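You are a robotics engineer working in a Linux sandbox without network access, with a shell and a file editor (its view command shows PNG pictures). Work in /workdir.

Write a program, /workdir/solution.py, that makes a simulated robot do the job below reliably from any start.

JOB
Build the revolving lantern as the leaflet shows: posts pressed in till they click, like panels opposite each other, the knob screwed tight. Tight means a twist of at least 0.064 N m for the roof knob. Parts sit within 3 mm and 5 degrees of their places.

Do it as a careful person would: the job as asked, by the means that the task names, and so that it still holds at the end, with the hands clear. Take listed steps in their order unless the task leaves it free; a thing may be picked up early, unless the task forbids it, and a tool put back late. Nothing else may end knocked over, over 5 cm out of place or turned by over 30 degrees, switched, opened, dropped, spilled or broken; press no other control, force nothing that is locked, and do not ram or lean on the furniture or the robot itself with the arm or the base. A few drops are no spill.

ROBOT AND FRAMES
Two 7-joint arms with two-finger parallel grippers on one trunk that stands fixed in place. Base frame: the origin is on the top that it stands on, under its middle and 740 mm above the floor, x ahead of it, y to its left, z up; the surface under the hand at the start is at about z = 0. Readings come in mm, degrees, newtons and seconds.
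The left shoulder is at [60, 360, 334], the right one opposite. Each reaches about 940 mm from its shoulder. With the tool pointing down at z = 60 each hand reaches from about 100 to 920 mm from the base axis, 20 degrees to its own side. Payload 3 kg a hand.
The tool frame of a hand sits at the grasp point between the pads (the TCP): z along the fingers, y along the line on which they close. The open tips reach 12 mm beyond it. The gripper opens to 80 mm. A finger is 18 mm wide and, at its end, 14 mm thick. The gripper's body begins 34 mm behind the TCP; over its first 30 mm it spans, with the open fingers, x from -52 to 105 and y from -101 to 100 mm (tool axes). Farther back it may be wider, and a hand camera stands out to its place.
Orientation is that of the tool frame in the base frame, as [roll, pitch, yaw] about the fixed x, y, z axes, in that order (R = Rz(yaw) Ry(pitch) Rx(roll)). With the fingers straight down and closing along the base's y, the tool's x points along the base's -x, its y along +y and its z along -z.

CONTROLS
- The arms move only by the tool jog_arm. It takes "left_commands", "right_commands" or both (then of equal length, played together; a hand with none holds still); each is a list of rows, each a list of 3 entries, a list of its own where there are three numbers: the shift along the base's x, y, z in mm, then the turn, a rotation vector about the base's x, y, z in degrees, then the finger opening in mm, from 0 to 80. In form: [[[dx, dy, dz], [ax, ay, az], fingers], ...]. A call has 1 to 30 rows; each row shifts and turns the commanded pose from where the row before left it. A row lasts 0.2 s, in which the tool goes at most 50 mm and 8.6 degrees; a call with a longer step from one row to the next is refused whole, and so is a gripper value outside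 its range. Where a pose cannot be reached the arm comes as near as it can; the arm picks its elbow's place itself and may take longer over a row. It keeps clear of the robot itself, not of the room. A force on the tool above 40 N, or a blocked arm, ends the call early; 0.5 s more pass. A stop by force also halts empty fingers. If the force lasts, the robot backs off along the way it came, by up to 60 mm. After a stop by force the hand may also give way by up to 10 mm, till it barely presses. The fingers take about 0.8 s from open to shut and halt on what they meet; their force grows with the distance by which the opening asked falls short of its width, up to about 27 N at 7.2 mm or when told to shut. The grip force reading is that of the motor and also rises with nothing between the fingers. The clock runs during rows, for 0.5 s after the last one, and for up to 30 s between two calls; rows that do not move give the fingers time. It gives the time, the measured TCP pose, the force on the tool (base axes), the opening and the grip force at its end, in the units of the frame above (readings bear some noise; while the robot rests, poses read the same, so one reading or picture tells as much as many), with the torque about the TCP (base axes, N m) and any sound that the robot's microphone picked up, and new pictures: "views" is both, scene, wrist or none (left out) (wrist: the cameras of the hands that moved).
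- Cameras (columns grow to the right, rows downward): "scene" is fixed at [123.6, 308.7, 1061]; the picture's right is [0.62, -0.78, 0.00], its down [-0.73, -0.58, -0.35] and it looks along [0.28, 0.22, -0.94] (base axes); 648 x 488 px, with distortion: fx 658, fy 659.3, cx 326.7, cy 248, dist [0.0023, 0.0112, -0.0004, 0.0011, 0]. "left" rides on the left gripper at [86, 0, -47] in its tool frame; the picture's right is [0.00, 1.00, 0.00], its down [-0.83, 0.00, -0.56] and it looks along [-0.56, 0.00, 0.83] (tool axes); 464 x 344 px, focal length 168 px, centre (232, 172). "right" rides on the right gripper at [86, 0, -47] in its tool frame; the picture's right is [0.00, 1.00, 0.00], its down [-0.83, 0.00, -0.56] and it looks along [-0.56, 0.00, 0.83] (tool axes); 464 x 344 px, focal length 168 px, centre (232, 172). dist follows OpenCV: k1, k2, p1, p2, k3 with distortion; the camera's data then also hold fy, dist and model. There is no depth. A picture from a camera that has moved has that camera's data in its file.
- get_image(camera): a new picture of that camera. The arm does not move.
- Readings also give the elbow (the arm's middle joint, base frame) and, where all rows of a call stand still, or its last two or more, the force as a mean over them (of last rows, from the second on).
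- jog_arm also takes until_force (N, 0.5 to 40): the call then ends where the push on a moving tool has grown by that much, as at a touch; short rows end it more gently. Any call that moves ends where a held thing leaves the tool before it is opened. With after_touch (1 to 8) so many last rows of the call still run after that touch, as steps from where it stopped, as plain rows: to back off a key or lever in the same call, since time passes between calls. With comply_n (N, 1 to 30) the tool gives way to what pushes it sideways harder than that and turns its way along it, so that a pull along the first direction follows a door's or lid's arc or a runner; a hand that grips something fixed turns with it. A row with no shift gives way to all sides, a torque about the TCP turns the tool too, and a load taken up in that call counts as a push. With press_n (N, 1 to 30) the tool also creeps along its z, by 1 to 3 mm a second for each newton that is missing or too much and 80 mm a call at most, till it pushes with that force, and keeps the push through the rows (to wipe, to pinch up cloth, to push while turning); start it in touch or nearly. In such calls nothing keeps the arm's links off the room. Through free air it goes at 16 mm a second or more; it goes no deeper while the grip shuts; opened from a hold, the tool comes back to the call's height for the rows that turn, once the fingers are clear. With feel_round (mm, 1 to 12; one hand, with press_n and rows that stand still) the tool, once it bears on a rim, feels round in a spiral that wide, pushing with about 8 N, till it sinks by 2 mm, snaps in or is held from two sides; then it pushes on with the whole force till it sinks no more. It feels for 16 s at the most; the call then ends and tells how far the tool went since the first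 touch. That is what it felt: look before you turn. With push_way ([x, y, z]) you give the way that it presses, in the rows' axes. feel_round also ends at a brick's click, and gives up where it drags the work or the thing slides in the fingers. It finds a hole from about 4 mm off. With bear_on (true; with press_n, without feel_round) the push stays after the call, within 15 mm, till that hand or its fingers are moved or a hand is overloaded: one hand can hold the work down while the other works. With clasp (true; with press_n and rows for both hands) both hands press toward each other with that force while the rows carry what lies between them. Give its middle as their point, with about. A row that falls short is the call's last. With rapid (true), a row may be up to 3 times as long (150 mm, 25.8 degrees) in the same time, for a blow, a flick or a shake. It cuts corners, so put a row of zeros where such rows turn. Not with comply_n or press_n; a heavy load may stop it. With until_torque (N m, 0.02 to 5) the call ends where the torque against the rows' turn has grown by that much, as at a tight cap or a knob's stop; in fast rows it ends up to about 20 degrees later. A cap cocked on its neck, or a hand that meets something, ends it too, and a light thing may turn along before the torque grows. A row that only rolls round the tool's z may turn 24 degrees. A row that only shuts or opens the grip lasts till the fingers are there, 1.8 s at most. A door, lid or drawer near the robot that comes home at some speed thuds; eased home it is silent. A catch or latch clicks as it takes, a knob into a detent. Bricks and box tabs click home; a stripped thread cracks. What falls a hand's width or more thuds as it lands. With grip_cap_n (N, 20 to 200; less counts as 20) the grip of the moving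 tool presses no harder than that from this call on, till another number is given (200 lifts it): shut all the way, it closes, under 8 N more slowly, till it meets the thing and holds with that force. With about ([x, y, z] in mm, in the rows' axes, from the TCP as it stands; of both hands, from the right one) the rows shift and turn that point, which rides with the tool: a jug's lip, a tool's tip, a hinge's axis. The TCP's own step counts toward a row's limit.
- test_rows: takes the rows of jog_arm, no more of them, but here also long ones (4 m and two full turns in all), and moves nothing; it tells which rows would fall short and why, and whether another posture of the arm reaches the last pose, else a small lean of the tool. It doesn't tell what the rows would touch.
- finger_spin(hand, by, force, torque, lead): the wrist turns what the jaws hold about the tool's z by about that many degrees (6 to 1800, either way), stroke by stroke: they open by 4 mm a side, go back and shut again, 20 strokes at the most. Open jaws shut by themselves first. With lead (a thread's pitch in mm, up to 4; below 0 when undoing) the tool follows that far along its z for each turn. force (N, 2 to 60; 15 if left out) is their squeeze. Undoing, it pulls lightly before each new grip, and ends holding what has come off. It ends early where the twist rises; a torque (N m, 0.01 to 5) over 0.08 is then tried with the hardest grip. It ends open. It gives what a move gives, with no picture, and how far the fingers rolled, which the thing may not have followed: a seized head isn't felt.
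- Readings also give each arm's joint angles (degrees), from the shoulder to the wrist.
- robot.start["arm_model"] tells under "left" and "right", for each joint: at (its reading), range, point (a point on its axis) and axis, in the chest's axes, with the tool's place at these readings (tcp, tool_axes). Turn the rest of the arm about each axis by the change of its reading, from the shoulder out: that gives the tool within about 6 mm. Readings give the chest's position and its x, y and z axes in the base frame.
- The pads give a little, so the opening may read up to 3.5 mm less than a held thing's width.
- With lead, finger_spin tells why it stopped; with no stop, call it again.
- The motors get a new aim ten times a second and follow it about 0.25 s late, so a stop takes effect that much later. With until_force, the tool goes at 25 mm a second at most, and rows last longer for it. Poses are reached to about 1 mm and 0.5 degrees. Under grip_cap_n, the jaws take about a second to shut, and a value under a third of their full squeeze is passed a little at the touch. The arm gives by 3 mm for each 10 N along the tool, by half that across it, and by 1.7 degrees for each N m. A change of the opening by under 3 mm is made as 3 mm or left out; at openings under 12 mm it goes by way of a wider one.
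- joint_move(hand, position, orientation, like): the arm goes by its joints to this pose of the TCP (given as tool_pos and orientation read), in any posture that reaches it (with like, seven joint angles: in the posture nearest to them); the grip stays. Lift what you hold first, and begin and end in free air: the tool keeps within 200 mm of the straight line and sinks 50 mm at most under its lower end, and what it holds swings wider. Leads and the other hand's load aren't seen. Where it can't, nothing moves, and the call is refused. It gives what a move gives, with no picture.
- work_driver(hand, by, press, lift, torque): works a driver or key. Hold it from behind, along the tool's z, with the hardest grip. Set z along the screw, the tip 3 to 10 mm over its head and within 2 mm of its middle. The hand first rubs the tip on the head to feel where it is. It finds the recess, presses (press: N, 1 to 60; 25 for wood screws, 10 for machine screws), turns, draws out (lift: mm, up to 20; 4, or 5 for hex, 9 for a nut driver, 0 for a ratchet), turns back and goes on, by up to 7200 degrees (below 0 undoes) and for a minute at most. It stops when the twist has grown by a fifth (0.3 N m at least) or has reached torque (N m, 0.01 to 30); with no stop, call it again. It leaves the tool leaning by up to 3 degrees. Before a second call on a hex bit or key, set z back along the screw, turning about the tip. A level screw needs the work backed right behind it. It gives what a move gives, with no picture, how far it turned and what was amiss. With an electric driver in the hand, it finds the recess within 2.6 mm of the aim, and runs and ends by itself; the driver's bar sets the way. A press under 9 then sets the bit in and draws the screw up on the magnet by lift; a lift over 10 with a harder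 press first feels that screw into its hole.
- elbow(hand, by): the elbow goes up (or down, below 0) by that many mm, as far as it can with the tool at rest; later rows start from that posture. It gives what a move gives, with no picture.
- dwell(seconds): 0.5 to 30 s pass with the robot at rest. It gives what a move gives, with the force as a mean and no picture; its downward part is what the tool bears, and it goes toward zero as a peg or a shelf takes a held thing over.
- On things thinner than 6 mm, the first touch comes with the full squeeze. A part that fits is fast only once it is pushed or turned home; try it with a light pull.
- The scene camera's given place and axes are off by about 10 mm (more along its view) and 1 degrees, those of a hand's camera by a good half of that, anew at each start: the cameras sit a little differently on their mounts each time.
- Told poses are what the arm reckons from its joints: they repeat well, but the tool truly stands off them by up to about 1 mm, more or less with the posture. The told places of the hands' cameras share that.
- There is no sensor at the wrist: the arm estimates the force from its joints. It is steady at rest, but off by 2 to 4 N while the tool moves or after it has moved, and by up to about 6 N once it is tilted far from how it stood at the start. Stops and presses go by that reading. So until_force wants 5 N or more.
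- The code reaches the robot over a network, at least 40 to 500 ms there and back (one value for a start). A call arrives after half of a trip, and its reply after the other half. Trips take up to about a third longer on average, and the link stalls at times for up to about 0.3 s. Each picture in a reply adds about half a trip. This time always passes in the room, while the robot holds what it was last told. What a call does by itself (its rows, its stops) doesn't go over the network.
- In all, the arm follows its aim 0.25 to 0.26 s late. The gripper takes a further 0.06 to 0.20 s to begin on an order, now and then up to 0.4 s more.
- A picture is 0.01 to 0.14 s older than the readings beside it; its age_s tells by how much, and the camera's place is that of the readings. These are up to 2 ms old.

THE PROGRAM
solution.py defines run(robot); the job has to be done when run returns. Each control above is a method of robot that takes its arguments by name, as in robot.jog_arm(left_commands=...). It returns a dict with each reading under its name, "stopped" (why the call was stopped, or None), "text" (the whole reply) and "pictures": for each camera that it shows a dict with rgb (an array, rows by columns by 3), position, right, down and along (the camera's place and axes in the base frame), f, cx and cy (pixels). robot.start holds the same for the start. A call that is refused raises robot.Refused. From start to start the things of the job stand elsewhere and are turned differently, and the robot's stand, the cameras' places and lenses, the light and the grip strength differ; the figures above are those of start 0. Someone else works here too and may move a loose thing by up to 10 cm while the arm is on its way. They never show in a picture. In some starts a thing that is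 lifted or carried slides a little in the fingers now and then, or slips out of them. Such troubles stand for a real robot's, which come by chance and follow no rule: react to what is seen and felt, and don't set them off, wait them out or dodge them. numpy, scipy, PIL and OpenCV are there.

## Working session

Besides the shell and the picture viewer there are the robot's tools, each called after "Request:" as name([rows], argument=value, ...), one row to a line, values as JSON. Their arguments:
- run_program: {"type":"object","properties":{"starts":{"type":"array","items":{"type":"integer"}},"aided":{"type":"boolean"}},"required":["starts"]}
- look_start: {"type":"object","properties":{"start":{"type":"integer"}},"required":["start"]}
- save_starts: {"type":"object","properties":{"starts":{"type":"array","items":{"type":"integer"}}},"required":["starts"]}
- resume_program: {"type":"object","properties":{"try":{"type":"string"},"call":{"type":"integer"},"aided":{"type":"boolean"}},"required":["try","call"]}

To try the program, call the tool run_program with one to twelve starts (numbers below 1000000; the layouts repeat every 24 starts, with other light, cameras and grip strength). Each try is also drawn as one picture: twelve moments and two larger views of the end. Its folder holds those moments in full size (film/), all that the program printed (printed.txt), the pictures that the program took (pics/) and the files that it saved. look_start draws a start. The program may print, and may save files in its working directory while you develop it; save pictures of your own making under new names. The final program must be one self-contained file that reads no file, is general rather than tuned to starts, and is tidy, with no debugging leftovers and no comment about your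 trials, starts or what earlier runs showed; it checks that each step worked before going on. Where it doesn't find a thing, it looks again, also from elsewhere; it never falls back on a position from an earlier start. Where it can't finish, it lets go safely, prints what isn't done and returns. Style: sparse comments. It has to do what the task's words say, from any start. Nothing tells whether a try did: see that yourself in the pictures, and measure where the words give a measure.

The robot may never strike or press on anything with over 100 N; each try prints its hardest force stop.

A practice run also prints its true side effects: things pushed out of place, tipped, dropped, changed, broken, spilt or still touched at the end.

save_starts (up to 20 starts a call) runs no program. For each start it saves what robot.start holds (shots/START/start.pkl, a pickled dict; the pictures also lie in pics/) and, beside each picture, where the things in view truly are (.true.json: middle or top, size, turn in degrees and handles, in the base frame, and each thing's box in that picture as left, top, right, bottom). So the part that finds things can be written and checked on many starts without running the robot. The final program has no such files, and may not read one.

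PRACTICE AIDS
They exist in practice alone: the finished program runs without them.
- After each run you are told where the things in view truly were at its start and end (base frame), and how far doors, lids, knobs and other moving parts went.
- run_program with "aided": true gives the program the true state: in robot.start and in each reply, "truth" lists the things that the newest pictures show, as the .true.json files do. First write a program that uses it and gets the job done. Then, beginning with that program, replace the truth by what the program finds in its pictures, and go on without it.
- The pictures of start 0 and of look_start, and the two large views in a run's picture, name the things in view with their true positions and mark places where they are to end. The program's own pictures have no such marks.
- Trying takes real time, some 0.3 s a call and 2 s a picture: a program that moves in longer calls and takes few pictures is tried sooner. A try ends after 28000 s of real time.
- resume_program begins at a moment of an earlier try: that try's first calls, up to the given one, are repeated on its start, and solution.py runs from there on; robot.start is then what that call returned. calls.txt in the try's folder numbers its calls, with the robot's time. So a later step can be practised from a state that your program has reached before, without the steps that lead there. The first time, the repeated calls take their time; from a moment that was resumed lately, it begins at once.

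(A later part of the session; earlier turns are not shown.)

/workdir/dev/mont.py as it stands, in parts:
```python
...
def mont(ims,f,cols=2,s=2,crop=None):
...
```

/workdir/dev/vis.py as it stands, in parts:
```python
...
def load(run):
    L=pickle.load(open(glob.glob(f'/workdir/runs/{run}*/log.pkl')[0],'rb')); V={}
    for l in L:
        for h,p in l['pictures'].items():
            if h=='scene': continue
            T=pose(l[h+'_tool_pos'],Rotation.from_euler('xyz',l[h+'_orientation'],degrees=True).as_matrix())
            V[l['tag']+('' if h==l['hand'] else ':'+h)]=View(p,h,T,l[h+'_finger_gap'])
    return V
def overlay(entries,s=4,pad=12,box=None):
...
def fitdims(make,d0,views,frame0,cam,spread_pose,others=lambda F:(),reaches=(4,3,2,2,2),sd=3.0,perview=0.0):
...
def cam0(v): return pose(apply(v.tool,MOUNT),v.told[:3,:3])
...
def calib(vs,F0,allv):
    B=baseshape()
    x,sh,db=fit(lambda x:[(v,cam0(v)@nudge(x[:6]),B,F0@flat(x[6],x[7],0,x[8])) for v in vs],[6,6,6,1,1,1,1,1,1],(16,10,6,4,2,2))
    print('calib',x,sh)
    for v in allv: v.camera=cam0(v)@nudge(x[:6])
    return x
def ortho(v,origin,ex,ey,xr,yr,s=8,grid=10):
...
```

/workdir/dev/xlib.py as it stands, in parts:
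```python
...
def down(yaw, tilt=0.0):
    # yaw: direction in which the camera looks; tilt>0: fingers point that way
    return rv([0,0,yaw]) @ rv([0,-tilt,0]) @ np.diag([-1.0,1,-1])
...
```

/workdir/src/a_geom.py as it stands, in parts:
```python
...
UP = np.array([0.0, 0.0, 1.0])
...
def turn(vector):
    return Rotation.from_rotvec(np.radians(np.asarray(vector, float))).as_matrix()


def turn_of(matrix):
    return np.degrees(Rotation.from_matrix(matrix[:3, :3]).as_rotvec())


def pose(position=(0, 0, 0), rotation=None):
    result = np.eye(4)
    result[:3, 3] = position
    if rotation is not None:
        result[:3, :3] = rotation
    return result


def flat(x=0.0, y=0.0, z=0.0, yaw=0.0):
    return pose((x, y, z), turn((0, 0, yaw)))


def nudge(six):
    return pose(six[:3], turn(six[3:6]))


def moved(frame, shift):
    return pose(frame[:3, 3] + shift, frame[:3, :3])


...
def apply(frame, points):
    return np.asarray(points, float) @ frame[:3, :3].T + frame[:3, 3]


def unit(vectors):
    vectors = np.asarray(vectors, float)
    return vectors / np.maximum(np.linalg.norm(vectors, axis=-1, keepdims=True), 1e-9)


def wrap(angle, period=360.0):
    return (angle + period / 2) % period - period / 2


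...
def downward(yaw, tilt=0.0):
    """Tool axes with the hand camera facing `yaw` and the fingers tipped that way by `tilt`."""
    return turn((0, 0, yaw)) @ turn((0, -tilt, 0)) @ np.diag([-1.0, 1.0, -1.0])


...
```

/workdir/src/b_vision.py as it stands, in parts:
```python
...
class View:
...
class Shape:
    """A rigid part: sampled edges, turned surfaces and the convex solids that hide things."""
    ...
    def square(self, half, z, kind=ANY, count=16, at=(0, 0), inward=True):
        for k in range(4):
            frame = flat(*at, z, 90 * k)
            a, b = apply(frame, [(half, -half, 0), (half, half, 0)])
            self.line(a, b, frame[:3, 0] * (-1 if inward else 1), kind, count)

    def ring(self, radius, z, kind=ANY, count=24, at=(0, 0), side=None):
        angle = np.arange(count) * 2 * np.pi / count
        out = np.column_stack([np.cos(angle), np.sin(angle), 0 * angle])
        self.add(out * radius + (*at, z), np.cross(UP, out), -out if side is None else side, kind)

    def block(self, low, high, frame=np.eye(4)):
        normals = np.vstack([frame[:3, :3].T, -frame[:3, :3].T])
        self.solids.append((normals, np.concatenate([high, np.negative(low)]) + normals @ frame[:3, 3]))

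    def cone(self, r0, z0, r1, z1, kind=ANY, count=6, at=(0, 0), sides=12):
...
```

View /workdir/tmp/a.png

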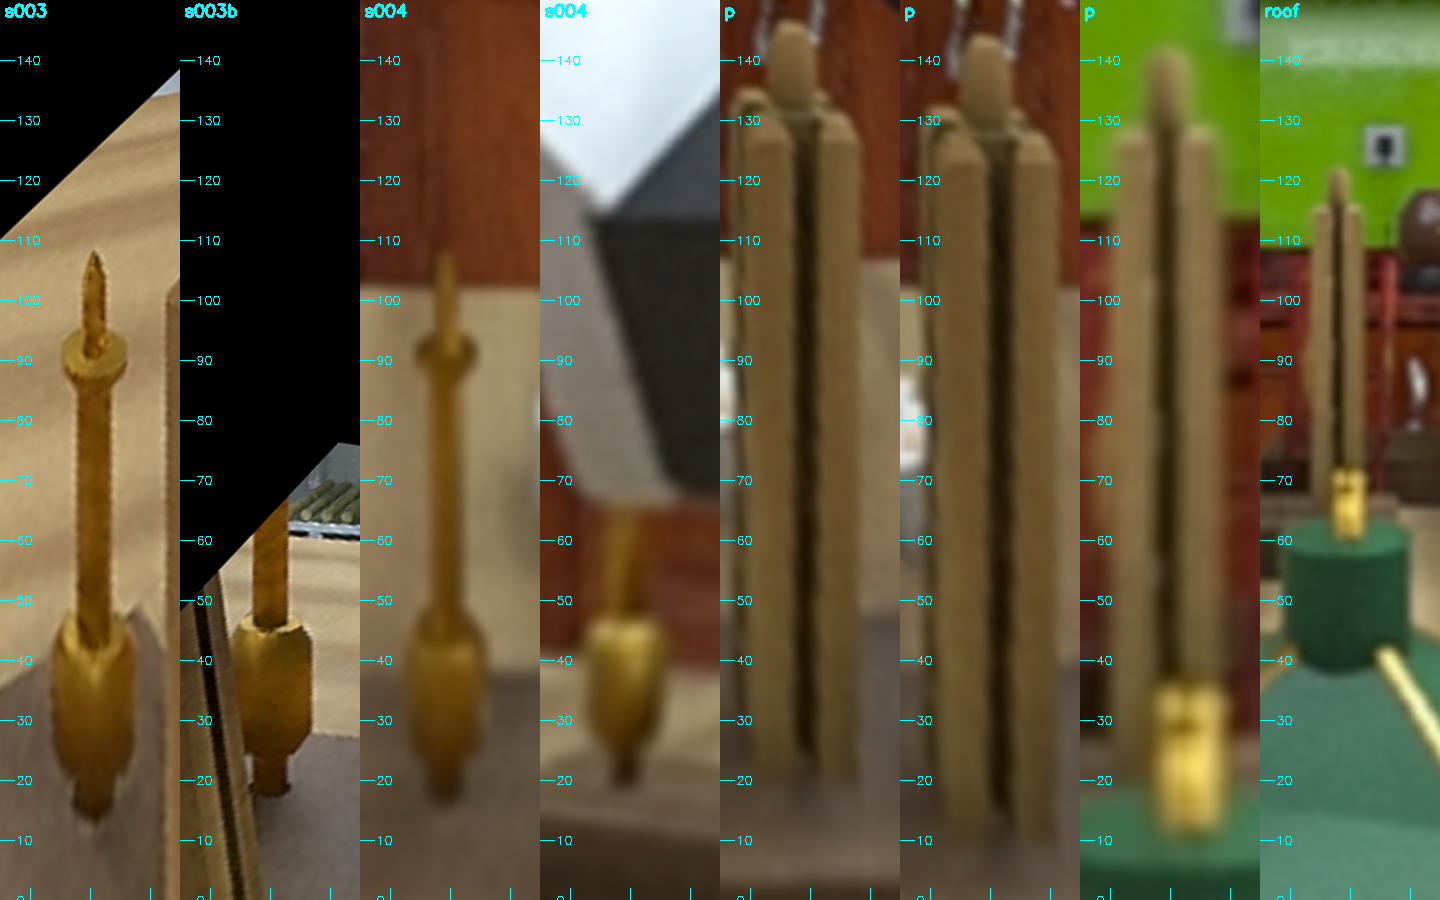

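View /workdir/tmp/b.png

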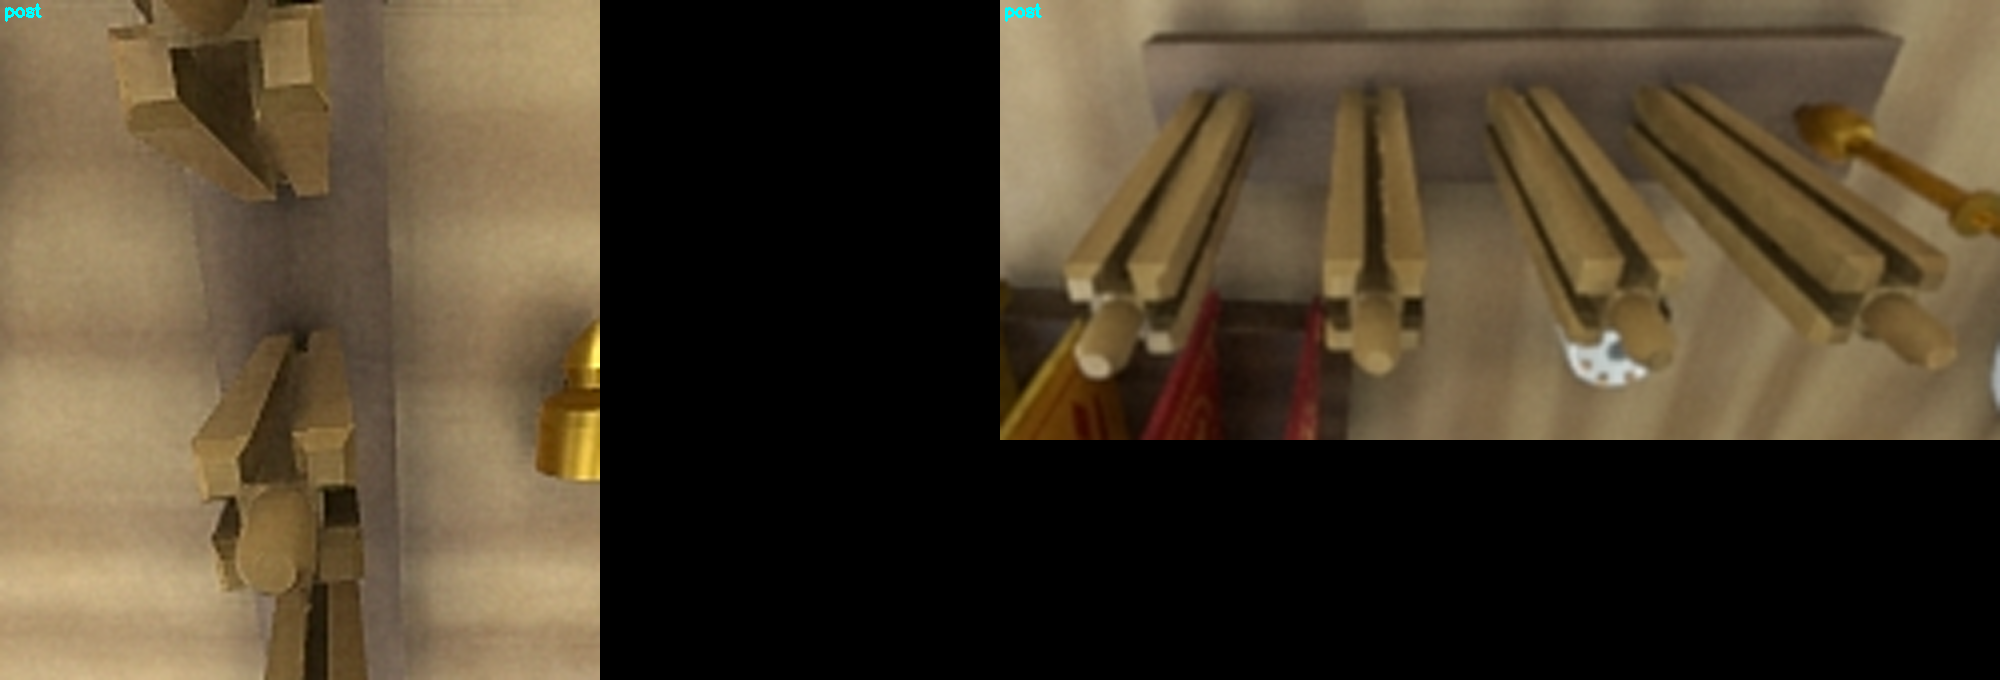

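```bash
cd /workdir; cat > tmp/z.py <<'E'
exec(open('/workdir/dev/vis.py').read())
V=load('004'); calib([V['base%d'%i] for i in range(13)],flat(326,-86,0,-101),V.values())
W=load('003'); calib([W[k] for k in('base','base2','high','drum','frame')],flat(344,285,0,-150),W.values())
cam=lambda v:v.camera; out=[]
PL=[2,2,.001,.001,.001,2]
def frame(half,inner,off,r,h):
    s=Shape(); s.square(half,h,RED,20); s.square(inner,h,ANY,12,inward=False); s.square(half,0,ANY,12); s.square(inner,0,ANY,8,inward=False)
    for a in(-1,1):
        for b in(-1,1): s.ring(r,h,ANY,12,(a*off,b*off))
    for k in range(4): s.block((inner,-half,0),(half,half,h),flat(yaw=90*k))
    return s
E=fitdims(frame,dict(half=68,inner=38,off=54,r=4.5,h=11),[V[k] for k in('frame0','frame1','base7','base5','base6')],flat(139,59,0,178),cam,PL); out.append(overlay([E[0]],3))
def lamp(r,h,hole,led,lz,lr):
    s=Shape(); s.cone(r,0,r,h,WHITE); s.ring(r,h,ANY,32); s.ring(r,0,ANY,24); s.ring(hole,h,DARK,16)
    return s
E=fitdims(lamp,dict(r=18,h=22,hole=5,led=13,lz=23,lr=2),[W[k] for k in('lamp','knob','panels','posts2')],flat(315,811,0,0),cam,PL); out.append(overlay([E[1]],5));out.append(overlay([E[0]],5))
def knob(r,h,r2,h2,neck,hn,bud,hb,hole):
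    s=Shape(); s.cone(r,0,r,h,BRASS); s.ring(r,0,ANY,24); s.ring(r2,h2,ANY,24); s.cone(r,h,r2,h2,BRASS,2); s.cone(r2,h2,neck,hn,BRASS,2); s.cone(neck,hn,bud,hb,BRASS,3); s.cone(bud,hb,4.5,32,BRASS,3); s.cone(4.5,32,0.5,36,BRASS,2); s.ring(hole,0,DARK,10)
    return s
K=pose((259,748,13),turn((0,0,180))@turn((0,90,0)))@pose((0,0,-18))
E=fitdims(knob,dict(r=13,h=15,r2=12,h2=19,neck=5,hn=22,bud=7.5,hb=27,hole=3.3),[W[k] for k in('lamp','knob','knob2','posts2')],K,cam,[.5,2,2,8,1,.01],reaches=(8,6,4,3,2,2)); out+= [overlay([E[0]],4),overlay([E[2]],6)]
def roof(half,h,boss,hb,stud,hs,b0):
    s=Shape(); s.square(half,h,GREEN,20); s.cone(boss,b0,boss,hb,ANY,4); s.ring(boss,hb,ANY,20); s.cone(stud,hb,stud,hs,BRASS,4); s.ring(stud,hs,ANY,8)
    s.cone(half,h,10,42,count=0,sides=4); return s
E=fitdims(roof,dict(half=64,h=12,boss=10,hb=60,stud=3,hs=72,b0=44),[V[k] for k in('roof0','roof2','base7','base8','drum1','base3','base4')],flat(447,99,0,-101),cam,PL,reaches=(8,6,4,3,2,2)); out+=[overlay([E[0]],3),overlay([E[1]],3)]
E=fitdims(roof,dict(half=64,h=12,boss=10,hb=60,stud=3,hs=72,b0=44),[W[k] for k in('roof','posts2','high','panels')],flat(443,513,0,-94),cam,PL,reaches=(8,6,4,3,2,2)); out+=[overlay([E[0]],2)]
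def drum(r,h,hub,hh,hole,rb):
    s=Shape(); s.cone(r,0,r,h,ANY,8); s.ring(r,h,ANY,32); s.ring(rb,0,ANY,32); s.ring(hub,hh,ANY,16); s.ring(hole,hh,DARK,8); return s
E=fitdims(drum,dict(r=28,h=52,hub=6,hh=58,hole=2.5,rb=28),[V[k] for k in('drum0','drum1','drum2','base7','base2','base9','base10')],flat(493,-48,0,0),cam,PL,reaches=(6,4,3,2,2)); out+=[overlay([E[0]],3),overlay([E[1]],4),overlay([E[3]],5)]
mont([('',o[:420,:480]) for o in out],'tmp/a.png',4,1)
E
python3 tmp/z.py
```

```text
calib [-2.6   0.35  2.18 -0.77  0.35  0.12 -0.2  -0.11  0.1 ] 0.9643291447101743
calib [-0.1  -4.91  3.26  0.85 -0.45  0.45 -0.08  0.28  0.28] 0.9352708058124174
pose [138.62  59.08   0.  ] [ -0.     0.   177.73] share 0.92 half=68.02(0.08) inner=40.04(0.07) off=54.11(0.07) r=4.46(0.06) h=10.99(0.12)
pose [317.17 810.93   0.  ] [ 0. -0.  0.] share 0.60 r=17.83(0.06) h=23.36(0.16) hole=4.60(0.08) led=13.00(3.00) lz=23.00(3.00) lr=2.00(3.00)
pose [279.14 748.6   14.49] [ 124.67    4.47 -125.72] share 0.71 r=12.90(0.06) h=16.23(0.23) r2=12.02(0.13) h2=17.33(0.11) neck=6.35(0.30) hn=21.01(0.39) bud=7.56(0.21) hb=29.10(0.27) hole=3.21(0.13)
pose [446.28  98.21   0.  ] [   0.     -0.   -100.78] share 0.88 half=65.95(0.06) h=16.78(0.11) boss=10.85(0.09) hb=60.91(0.13) stud=2.04(0.13) hs=72.01(0.18) b0=44.00(3.00)
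pose [444.05 511.94   0.  ] [  0.     0.   -93.88] share 0.94 half=66.17(0.06) h=18.15(0.12) boss=10.85(0.09) hb=62.10(0.19) stud=2.15(0.12) hs=73.35(0.21) b0=44.00(3.00)
pose [492.1  -47.95   0.  ] [ 0.  0. -0.] share 0.77 r=27.73(0.06) h=50.91(0.15) hub=6.15(0.05) hh=58.10(0.11) hole=2.14(0.08) rb=27.74(0.10)
```

View /workdir/tmp/a.png

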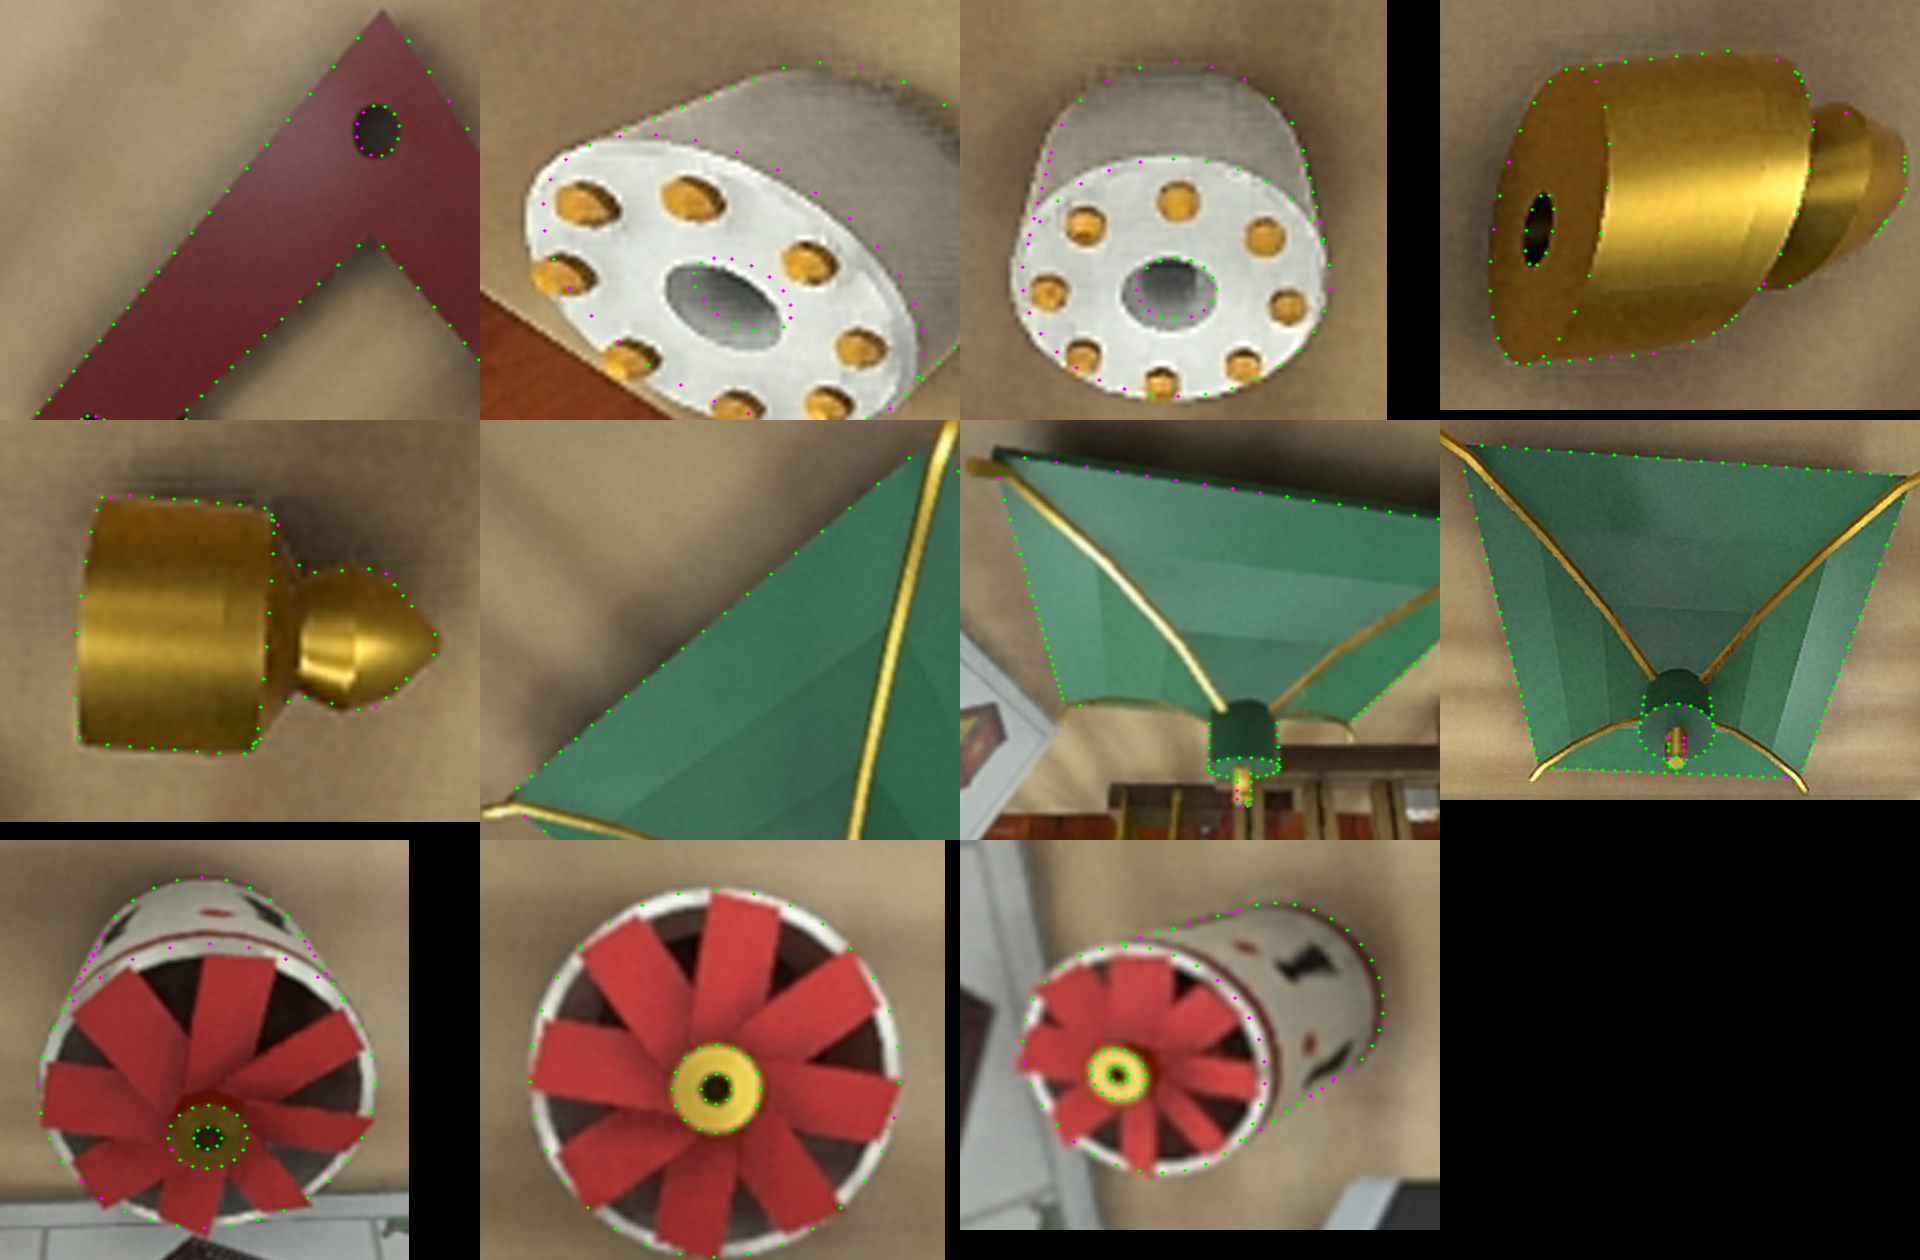

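```bash
cd /workdir; cat > src/d_arm.py <<'E'

# ---------------------------------------------------------------- arms

MOUNT = np.array([86.0, 0.0, -47.0])
MOUNT_AXES = turn((0, -34.24, 0)) @ turn((0, 0, 90))


class Failed(Exception):
    pass


class Arm:
    def __init__(self, robot, hand):
        self.robot, self.hand, self.reading = robot, hand, robot.start
        model = robot.start["arm_model"][hand]
        self.axes = unit(model["axis"])
        self.points = np.array(model["point"]) + robot.start["chest position"]
        self.rest = np.array(model["at"])
        self.limits = np.array(model["range"])
        axes = Rotation.from_matrix(np.transpose(model["tool_axes"])).as_matrix()
        self.rest_tool = pose(np.add(model["tcp"], robot.start["chest position"]), axes)
        self.shoulder = self.points[0]
        self.sense = np.sign(self.axes[0, 2])
        self.opening = 80.0
        self.lens = np.zeros(6)

    @property
    def tool(self):
        angles = self.reading[self.hand + "_orientation"]
        return pose(self.reading[self.hand + "_tool_pos"], Rotation.from_euler("xyz", angles, degrees=True).as_matrix())

    @property
    def gap(self):
        return self.reading[self.hand + "_finger_gap"]

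    @property
    def force(self):
        return np.array(self.reading[self.hand + "_wrist_force"])

    @property
    def joints(self):
        return np.array(self.reading[self.hand + "_joint angles"])

    def chain(self, joints):
        """Tool poses and each joint's axis and point, for many sets of joint angles."""
        frames = np.tile(np.eye(4), (len(joints), 1, 1))
        axes, points = [], []
        for axis, point, angle in zip(self.axes, self.points, np.radians(joints - self.rest).T):
            axes.append(frames[:, :3, :3] @ axis)
            points.append(frames[:, :3, :3] @ point + frames[:, :3, 3])
            link = np.tile(np.eye(4), (len(joints), 1, 1))
            link[:, :3, :3] = Rotation.from_rotvec(angle[:, None] * axis).as_matrix()
            link[:, :3, 3] = point - link[:, :3, :3] @ point
            frames = frames @ link
        return frames @ self.rest_tool, np.stack(axes, 1), np.stack(points, 1)

    def bearing(self, position):
        offset = np.asarray(position)[..., :2] - self.shoulder[:2]
        return np.degrees(np.arctan2(offset[..., 1], offset[..., 0])), np.linalg.norm(offset, axis=-1)

    def solve(self, tools):
        """Elbow-up joint angles for many tool poses, and how far each falls short."""
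        tools = np.asarray(tools)
        heading = self.bearing(tools[:, :3, 3] - 200 * tools[:, :3, 2])[0]
        yaw = np.degrees(np.arctan2(-tools[:, 0, 1], tools[:, 1, 1]))
        joints = np.tile([0.0, 15.0, 0.0, 115.0, 0.0, 50.0, 0.0], (len(tools), 1))
        joints[:, 0] = self.sense * heading
        joints[:, 6] = wrap(self.sense * (heading - yaw) + 45) - 45
        for _ in range(30):
            reached, axes, points = self.chain(joints)
            twist = Rotation.from_matrix(tools[:, :3, :3] @ reached[:, :3, :3].transpose(0, 2, 1)).as_rotvec()
            error = np.hstack([(tools - reached)[:, :3, 3], 300 * twist])
            slopes = np.concatenate([np.cross(axes, reached[:, None, :3, 3] - points), 300 * axes], 2)
            slopes[:, 2] = 0
            step = np.linalg.solve(slopes @ slopes.transpose(0, 2, 1) + 150 * np.eye(7), slopes @ error[..., None])[..., 0]
            joints += np.degrees(step) / np.maximum(1, np.abs(step).max(1, keepdims=True) / 0.3)
            joints[:, 3] = np.clip(joints[:, 3], 30, 200)
        return joints, np.linalg.norm(error, axis=1)

    def strain(self, tools):
        """Zero for an easy pose; grows near the joints' ends and is large beyond them."""
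        joints, short = self.solve(tools)
        low = np.array([-140, -70, -1, 50, -70, -5, -180]) - joints
        high = joints - np.array([140, 75, 1, 163, 70, 150, 90])
        over = np.maximum(np.maximum(low, high), 0) / np.array([15, 20, 1, 8, 35, 20, 15])
        over[:, 3] *= np.where(low[:, 3] > 0, 0.5, 1)
        return (over ** 2).sum(1) * 2 + 20 * (over > 1.25).any(1) + np.minimum(short / 2, 50) * (short > 2)

    def rows(self, tools, start=None, step=45.0, swing=8.0):
        rows, last = [], self.tool if start is None else start
        for tool in tools:
            shift, twist = (tool - last)[:3, 3], turn_of(tool[:3, :3] @ last[:3, :3].T)
            count = int(max(1, np.ceil(np.linalg.norm(shift) / step), np.ceil(np.linalg.norm(twist) / swing)))
            rows += [[(shift / count).tolist(), (twist / count).tolist(), float(self.opening)]] * count
            last = tool
        return rows

    def rest_rows(self, count):
        return [[[0.0] * 3, [0.0] * 3, float(self.opening)]] * count

    def call(self, name, **arguments):
        self.reading = getattr(self.robot, name)(**arguments)
        return self.reading

    def jog(self, rows, look=False, **options):
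        """Plays the rows; true if all of them ran without a stop."""
        for first in range(0, len(rows), 30):
            if look and first + 30 >= len(rows):
                options["views"] = "wrist"
            self.call("jog_arm", **{self.hand + "_commands": rows[first:first + 30]}, **options)
            if self.reading["stopped"] or "out of reach" in self.reading["text"]:
                return False
        return True

    def go(self, *tools, step=45.0, swing=8.0, rest=0, look=False, **options):
        return self.jog(self.rows(tools, None, step, swing) + self.rest_rows(rest + look), look, **options)

    def grip(self, opening, **options):
        self.opening = float(np.clip(opening, 0, 80))
        return self.jog(self.rest_rows(2), **options)

    def view(self):
        picture = self.reading.get("pictures", {}).get(self.hand)
        if picture is None:
            picture = self.robot.get_image(camera=self.hand)["pictures"][self.hand]
        view = View(picture, self.hand, self.tool, self.gap)
        view.told = pose(apply(self.tool, MOUNT), view.told[:3, :3])
        view.camera = view.told @ nudge(self.lens)
        return view

    def route(self, start, goal, height):
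        """Up, round the shoulder at a safe radius without unwinding the wrist, and down."""
        (a0, r0), (a1, r1) = self.bearing(start[:3, 3]), self.bearing(goal[:3, 3])
        yaws, leans = [], []
        for tool, angle in ((start, a0), (goal, a1)):
            yaw = np.degrees(np.arctan2(-tool[0, 1], tool[1, 1]))
            yaws.append(angle - self.sense * (wrap(self.sense * (angle - yaw) + 45) - 45))
            leans.append(turn_of(downward(yaw).T @ tool[:3, :3]))
        z0, z1 = max(start[2, 3], height), max(goal[2, 3], height)
        count = int(max(1, np.ceil(abs(a1 - a0) / 20), np.ceil(abs(yaws[1] - yaws[0]) / 40)))
        tools = []
        for t in np.linspace(0, 1, count + 1):
            angle, radius = np.radians(a0 + t * (a1 - a0)), r0 + t * (r1 - r0)
            radius += max(0, 380 - radius) * min(1, 2.5 * min(t, 1 - t)) * min(1, abs(a1 - a0) / 40)
            x, y = self.shoulder[:2] + radius * np.array([np.cos(angle), np.sin(angle)])
            axes = downward(yaws[0] + t * (yaws[1] - yaws[0])) @ turn(leans[0] + t * (leans[1] - leans[0]))
            tools.append(pose((x, y, z0 + t * (z1 - z0)), axes))
        return tools[int(z0 == start[2, 3]):] + ([goal] if z1 > goal[2, 3] else [])

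    def reaches(self, tools):
        rows = self.rows(tools, None, 2000, 170)
        return "every row is in reach" in self.robot.test_rows(**{self.hand + "_commands": rows})["text"]

    def raise_elbow(self):
        _, _, points = self.chain(np.vstack([self.joints, self.solve([self.tool])[0]]))
        if np.linalg.norm(points[0, 3] - points[1, 3]) > 70 and points[1, 3, 2] > points[0, 3, 2] + 3:
            self.call("elbow", hand=self.hand, by=float(points[1, 3, 2] - points[0, 3, 2]))

E
cat > tmp/k.py <<'E'
import pickle,time
for f in ('a_geom','b_vision','d_arm'): exec(open(f'/workdir/src/{f}.py').read())
np.set_printoptions(precision=2,suppress=True,linewidth=160)
class R: start=pickle.load(open('shots/1/start.pkl','rb'))
print(MOUNT_AXES.T)
L=pickle.load(open('runs/004_start1/log.pkl','rb'))
a=Arm(R,'right'); 
for l in L[:24:4]:
    a.reading=l; T=a.chain(a.joints[None])[0][0]; print((T-a.tool)[:3,3],a.joints,*a.solve([a.tool]))
for h in HANDS:
    a=Arm(R,h)
    for z in(15,120,280):
        for tilt in(-30,-15,0,15):
            rs=np.arange(100,950,10); t=time.time()
            st=a.strain([pose((60+r,a.shoulder[1],z),downward(0,tilt)) for r in rs])
            if h=='left': print(z,tilt,rs[st<0.5][[0,-1]],rs[st<4][[0,-1]],round(time.time()-t,3))
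    print([(y,round(s,1)) for y,s in zip(range(-180,180,30),a.strain([pose((500,a.shoulder[1],100),downward(y,-25)) for y in range(-180,180,30)]).tolist())])
E
python3 tmp/k.py
```

```text
[[ 0.    1.    0.  ]
 [-0.83  0.   -0.56]
 [-0.56  0.    0.83]]
[ 0.01 -0.38 -0.47] [ 37.1 -22.   18.3 164.9  11.4  36.7  45. ] [[ 53.09 -21.17   0.   165.08   0.01  36.09  53.09]] [0.]
[0.44 0.36 0.04] [ 15.2   8.3  28.5 157.1 -14.9  15.9 -32.2] [[ 47.03   7.03   0.   157.56  -0.29  15.2  -42.58]] [0.]
[-0.16  0.83 -0.13] [ 11.2  19.9  33.5 134.7 -13.1  54.7  10.5] [[ 45.6   16.45   0.   135.04   0.19  53.61   0.43]] [0.]
[ 0.65 -0.61 -0.36] [ 140.7    9.8 -106.7  134.8   25.4   76.4   19.4] [[ 35.28  -2.92   0.   135.49  17.68  73.25  26.31]] [0.]
[ 0.03  0.4  -0.2 ] [ 163.9  -60.  -110.   118.   -78.7   53.7   51. ] [[ 49.71  24.97   0.   124.58  -2.9   20.52   7.36]] [0.]
[-0.08 -0.27 -0.51] [ 111.6    8.2  -31.4  151.2   11.3   22.3 -100.1] [[ 78.08   6.79   0.   151.44   0.01  21.76 -91.92]] [0.]
15 -30 [210 670] [170 680] 0.019
15 -15 [270 730] [230 740] 0.018
15 0 [320 790] [280 790] 0.019
15 15 [450 830] [340 840] 0.017
120 -30 [230 680] [200 690] 0.017
120 -15 [290 740] [250 750] 0.018
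120 0 [350 800] [310 800] 0.018
120 15 [390 850] [360 850] 0.019
280 -30 [160 660] [120 670] 0.018
280 -15 [220 720] [170 730] 0.017
280 0 [290 780] [250 790] 0.021
280 15 [360 840] [320 840] 0.017
[(-180, 1.0), (-150, 1.1), (-120, 0.0), (-90, 0.0), (-60, 0.0), (-30, 0.0), (0, 0.0), (30, 0.0), (60, 0.0), (90, 0.0), (120, 0.0), (150, 144.3)]
[(-180, 1.0), (-150, 144.4), (-120, 0.0), (-90, 0.0), (-60, 0.0), (-30, 0.0), (0, 0.0), (30, 0.0), (60, 0.0), (90, 0.0), (120, 0.0), (150, 1.1)]
```

```bash
cd /workdir; cat > dev/ylib.py <<'E'
import pickle
np.set_printoptions(precision=1, suppress=True, linewidth=170)
LOG=[]
def keep(a,tag):
    LOG.append(dict(tag=tag,hand=a.hand,**a.reading)); pickle.dump(LOG,open('log.pkl','wb'))
def show(a,tag):
    r=a.reading; extra=[l for l in r['text'].split('\n') if not l.startswith(('clock','left_','right_','chest','left joints','right joints'))]
    print(tag,r['clock'],a.tool[:3,3],'F',a.force,'M',r[a.hand+'_moment'],'gap',a.gap,r[a.hand+'_grasp_force'],' | '.join(extra)[:230])
def tell(a,*names,near=None):
    for t in a.reading.get('truth',[]):
        if any(n in t['name'] for n in names) and (near is None or np.hypot(*(np.array(t['centre'][:2])-near))<110): print('    truth',t['name'],t['centre'],t['yaw'],t['tilt'],t['foot_top_z'])
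def travel(a,goal,h=260,**k):
    a.go(*a.route(a.tool,goal,h)); a.raise_elbow(); a.go(goal,rest=1,**k)
def snap(a,tag):
    a.jog(a.rest_rows(1),look=True); keep(a,tag)
def probe(a,dz,n,tag,limit=14):
    f0=a.force
    for i in range(n):
        a.jog([[[0,0,-dz],[0,0,0],a.opening]]+a.rest_rows(1)); show(a,tag)
        if (a.force-f0)[2]>limit: break
E
cat > dev/e3.py <<'E'
def run(robot):
    L,R=Arm(robot,'left'),Arm(robot,'right')
    travel(L,pose((420,330,330),downward(0)),330)
    R.go(moved(R.tool,UP*80)); 
    travel(R,pose((420,40,330),downward(90,50)),330); snap(R,'hand0')
    L.go(pose((420,250,330),downward(-90,0))); snap(R,'hand1')
    L.go(pose((420,250,330),downward(0,0))); snap(R,'hand2')
    R.go(pose((420,60,280),downward(90,70))); snap(R,'hand3')
    L.go(pose((420,250,330),downward(90,0))); snap(R,'hand4')
    R.go(pose((420,0,300),downward(90,0)))
    travel(L,pose((250,700,330),downward(60)),330)
    B=flat(325.9,-85.8,0,-100.9)
    R.opening=56
    travel(R,pose((300,362,90),downward(90)),200,look=True); keep(R,'lamp0'); show(R,'over lamp')
    R.go(pose((300,362,23),downward(90)),step=15,rest=1); R.grip(0); show(R,'lamp grip')
    R.go(moved(R.tool,UP*60),look=True); keep(R,'lamp1'); tell(R,'lamp')
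    travel(R,pose((325.9,-85.8,52),downward(90)),200,look=True); keep(R,'lamp2'); tell(R,'lamp')
    R.go(moved(R.tool,-UP*20),step=2,until_force=6); show(R,'lamp down'); probe(R,1,6,'lamp')
    R.grip(50); R.go(moved(R.tool,UP*60),look=True); keep(R,'lamp3'); tell(R,'lamp','base')
    R.opening=30
    G=downward(0)
    travel(R,pose((261,274,170),G),220,look=True); keep(R,'spin0')
    R.go(pose((261,274,165),downward(90))); 
    R.go(pose((261,274,125),downward(90)),step=5,until_force=6,look=True); show(R,'spin'); keep(R,'spin1')
E
cat src/a_geom.py src/b_vision.py src/d_arm.py dev/ylib.py dev/e3.py > solution.py
```

```text
(no output)
```

Request:
run_program(starts=[1], aided=true)

```text
start 1: the program ran to its end; ended at 85 s after 40 calls; force stops 1, the hardest at 56 N; side effects: lt holder tipped; lt base is still touched; picture: runs/005_start1/film.png
truly, at the start (base frame, mm): lantern base middle [326.0, -86.0, 11.0], turned -101.0 degrees; red lantern panel middle [421.0, 395.0, 59.0], turned -94.0 degrees; yellow lantern panel middle [501.0, 390.0, 59.0], turned -94.0 degrees; red lantern panel middle [461.0, 392.0, 59.0], turned -94.0 degrees; yellow lantern panel middle [541.0, 387.0, 59.0], turned -94.0 degrees; round lamp middle [300.0, 362.0, 12.0], turned 163.0 degrees; brass spindle middle [261.0, 274.0, 56.0], turned -89.0 degrees; picture drum middle [493.0, -48.0, 29.0], turned 36.0 degrees; top frame middle [139.0, 59.0, 6.0], turned 178.0 degrees; lantern roof middle [447.0, 99.0, 36.0], turned -101.0 degrees; grooved post middle [441.0, 275.0, 75.0], turned -89.0 degrees; grooved post middle [396.0, 275.0, 75.0], turned -89.0 degrees; grooved post middle [351.0, 275.0, 75.0], turned -89.0 degrees; grooved post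 middle [306.0, 274.0, 75.0], turned -89.0 degrees; roof knob middle [325.0, 189.0, 13.0], turned -175.0 degrees; lantern leaflet middle [651.0, 8.0, 133.0], turned -88.0 degrees
truly, at the end (base frame, mm): lantern base middle [260.0, 274.0, 109.0], turned -101.0 degrees; red lantern panel middle [421.0, 395.0, 59.0], turned -94.0 degrees; yellow lantern panel middle [501.0, 390.0, 59.0], turned -94.0 degrees; red lantern panel middle [461.0, 392.0, 59.0], turned -94.0 degrees; yellow lantern panel middle [541.0, 387.0, 59.0], turned -94.0 degrees; round lamp middle [300.0, 362.0, 12.0], turned 163.0 degrees; brass spindle middle [263.0, 189.0, 14.0], turned 45.0 degrees; picture drum middle [493.0, -48.0, 29.0], turned 36.0 degrees; top frame middle [139.0, 59.0, 6.0], turned 178.0 degrees; lantern roof middle [447.0, 94.0, 36.0], turned -101.0 degrees; grooved post middle [443.0, 181.0, 30.0], turned -90.0 degrees; grooved post middle [386.0, 177.0, 25.0], turned -88.0 degrees; grooved post middle [356.0, 171.0, 15.0], turned 95.0 degrees; grooved post middle [286.0, 172.0, 15.0], turned 72.0 degrees; roof knob middle [312.0, 124.0, 12.0], turned 77.0 degrees; post holder middle [351.0, 244.0, 22.0], turned -88.0 degrees
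over lamp 42.6 [300.2 361.5  89.7] F [-0.7  0.6  1.5] M [-0.13, -0.01, 0.01] gap 55.9 0.1 
lamp grip 46.3 [301.2 362.2  87. ] F [-2.   0.5  4.1] M [-0.42, -0.16, -0.15] gap 0.0 21.8 stops so far: 1, the hardest at 56 N
    truth round lamp [300.0, 362.0, 12.0] 163.0 0 [0.0, 24.0]
    truth round lamp [300.0, 362.0, 12.0] 163.0 0 [0.0, 24.0]
lamp down 56.7 [325.7 -85.2  31.1] F [-1.1 -0.3  0.8] M [0.08, -0.16, 0.01] gap 0.0 21.8 stops so far: 1, the hardest at 56 N
lamp 57.9 [325.8 -85.4  30. ] F [-1.1 -0.4  1.2] M [0.07, -0.22, -0.03] gap 0.0 22.6 stops so far: 1, the hardest at 56 N
lamp 59.1 [325.8 -85.4  29. ] F [-0.7  0.1  1.4] M [0.06, -0.17, 0.02] gap 0.0 22.2 stops so far: 1, the hardest at 56 N
lamp 60.3 [325.8 -85.4  27.9] F [-0.5 -0.1  1.1] M [0.08, -0.15, 0.05] gap 0.0 21.9 stops so far: 1, the hardest at 56 N
lamp 61.5 [325.9 -85.3  26.7] F [-0.4 -0.5  1.2] M [0.11, -0.05, 0.09] gap 0.0 21.1 stops so far: 1, the hardest at 56 N
lamp 62.8 [325.7 -85.3  26.3] F [-1.  -0.6  2.1] M [0.04, -0.08, 0.12] gap 0.0 22.1 stops so far: 1, the hardest at 56 N
lamp 64.0 [325.7 -85.3  26.2] F [-0.8 -1.4  4.3] M [0.07, -0.06, 0.09] gap 0.0 21.9 stops so far: 1, the hardest at 56 N
    truth lantern base [326.0, -86.0, 69.0] -101.0 0 [58.0, 80.0]
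    truth round lamp [300.0, 362.0, 12.0] 163.0 0 [0.0, 24.0]
spin 85.2 [260.  274.3 124.7] F [ 0.2 -0.6 -3.2] M [0.03, 0.02, 0.13] gap 5.7 0.1 stops so far: 1, the hardest at 56 N
```

```bash
cd /workdir; python3 dev/mont.py 005 hand0,hand1,hand2,hand3,hand4,lamp1,lamp2,lamp3,spin1 -c 3 -s 1.3
```

```text
(no output)
```

View /workdir/tmp/a.png

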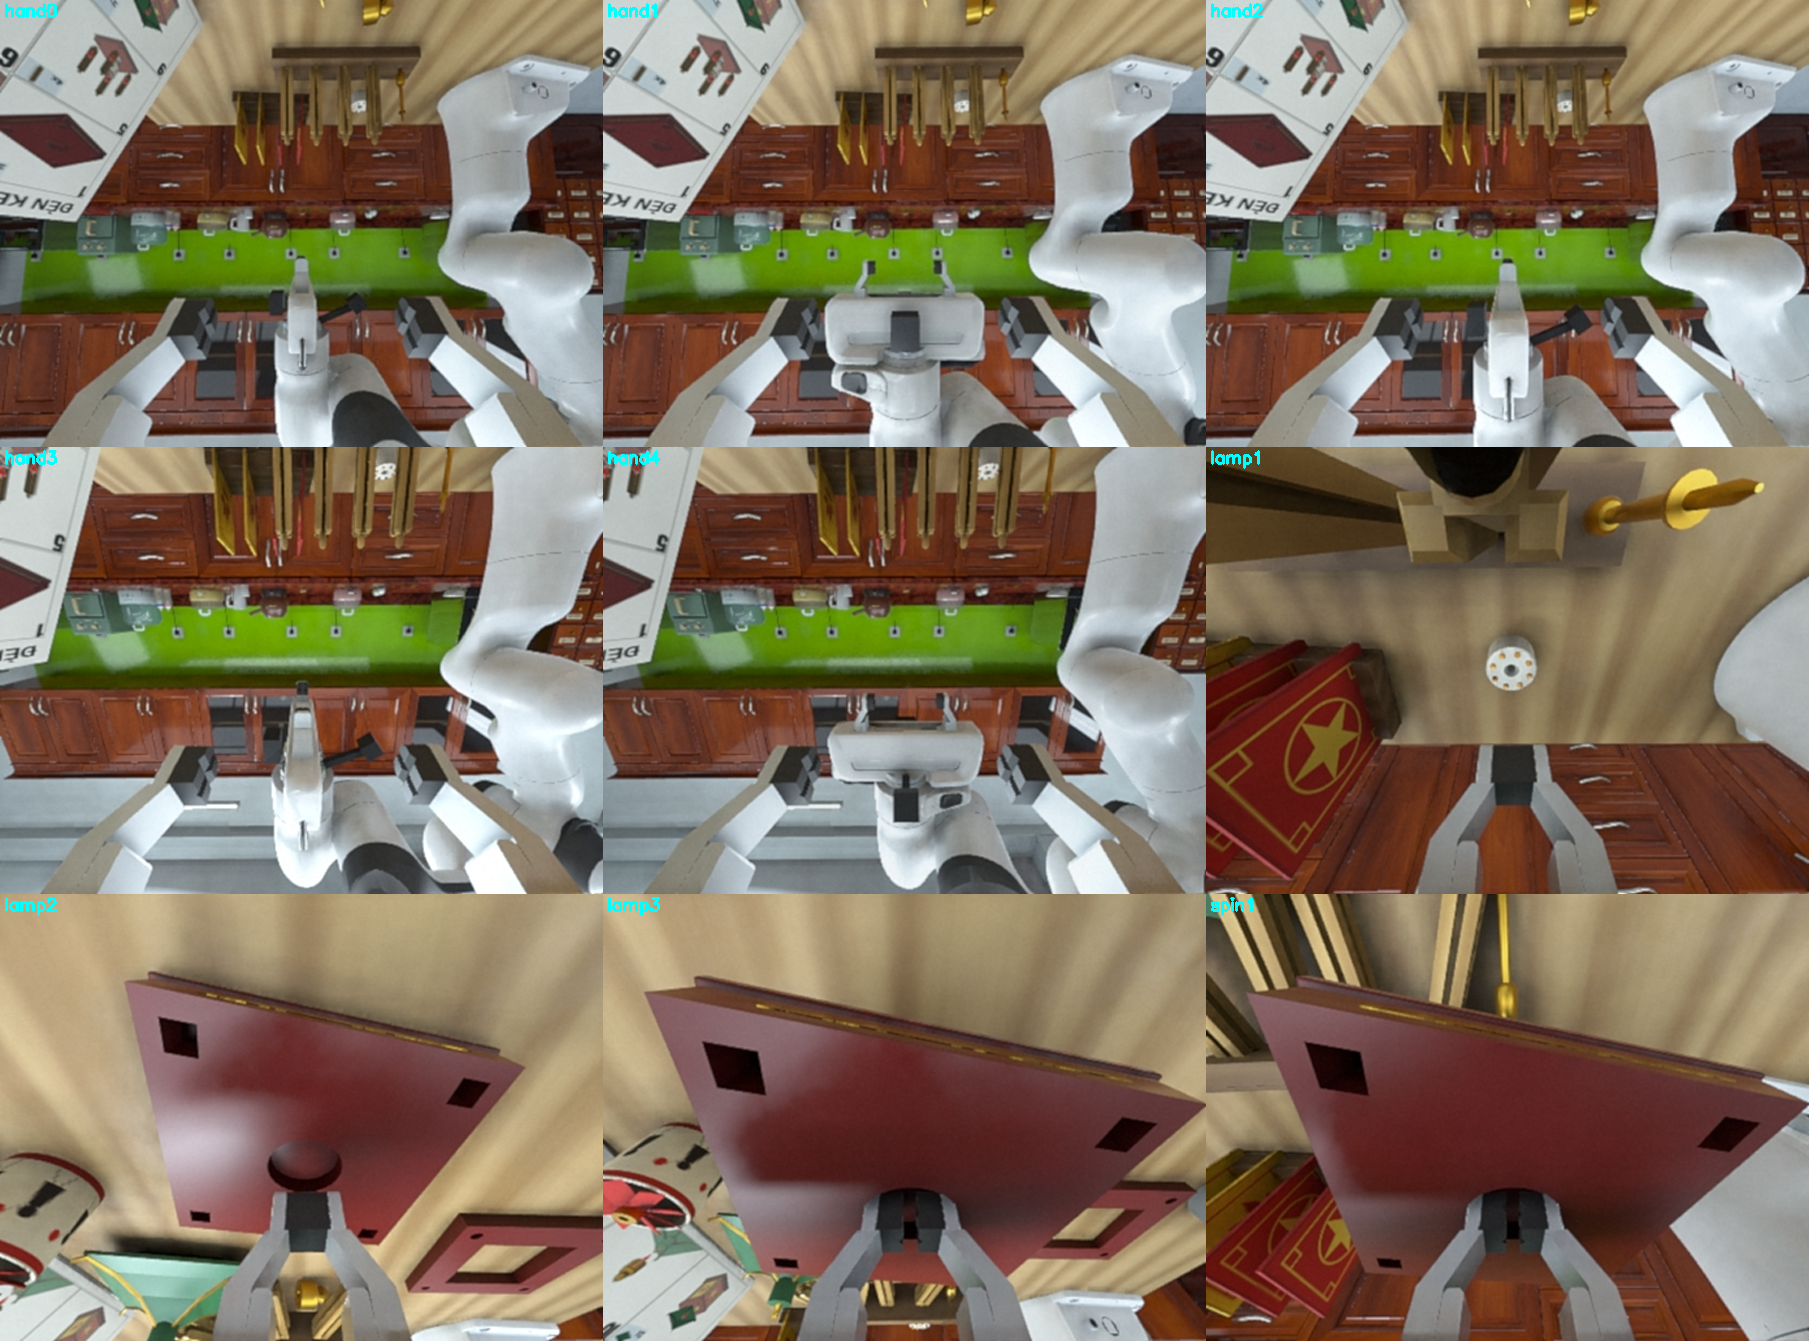

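```bash
cd /workdir; cat > tmp/z.py <<'E'
exec(open('/workdir/dev/vis.py').read())
V=load('005'); L={l['tag']:l for l in pickle.load(open('runs/005_start1/log.pkl','rb'))}
for v in V.values(): v.camera=cam0(v)@nudge([-2.6,0.35,2.18,-0.77,0.35,0.12])
def LT(t):
    l=L[t]; return pose(l['left_tool_pos'],Rotation.from_euler('xyz',l['left_orientation'],degrees=True).as_matrix())
ims=[]
for t,ax in(('hand2',0),('hand3',0),('hand1',1),('hand4',1)):
    T=LT(t); ims.append((t,ortho(V[t],T[:3,3],T[:3,ax],-T[:3,2],(-120,120),(-20,220),2.6,20)))
mont(ims,'tmp/a.png',2,1)
E
python3 tmp/z.py
```

```text
(no output)
```

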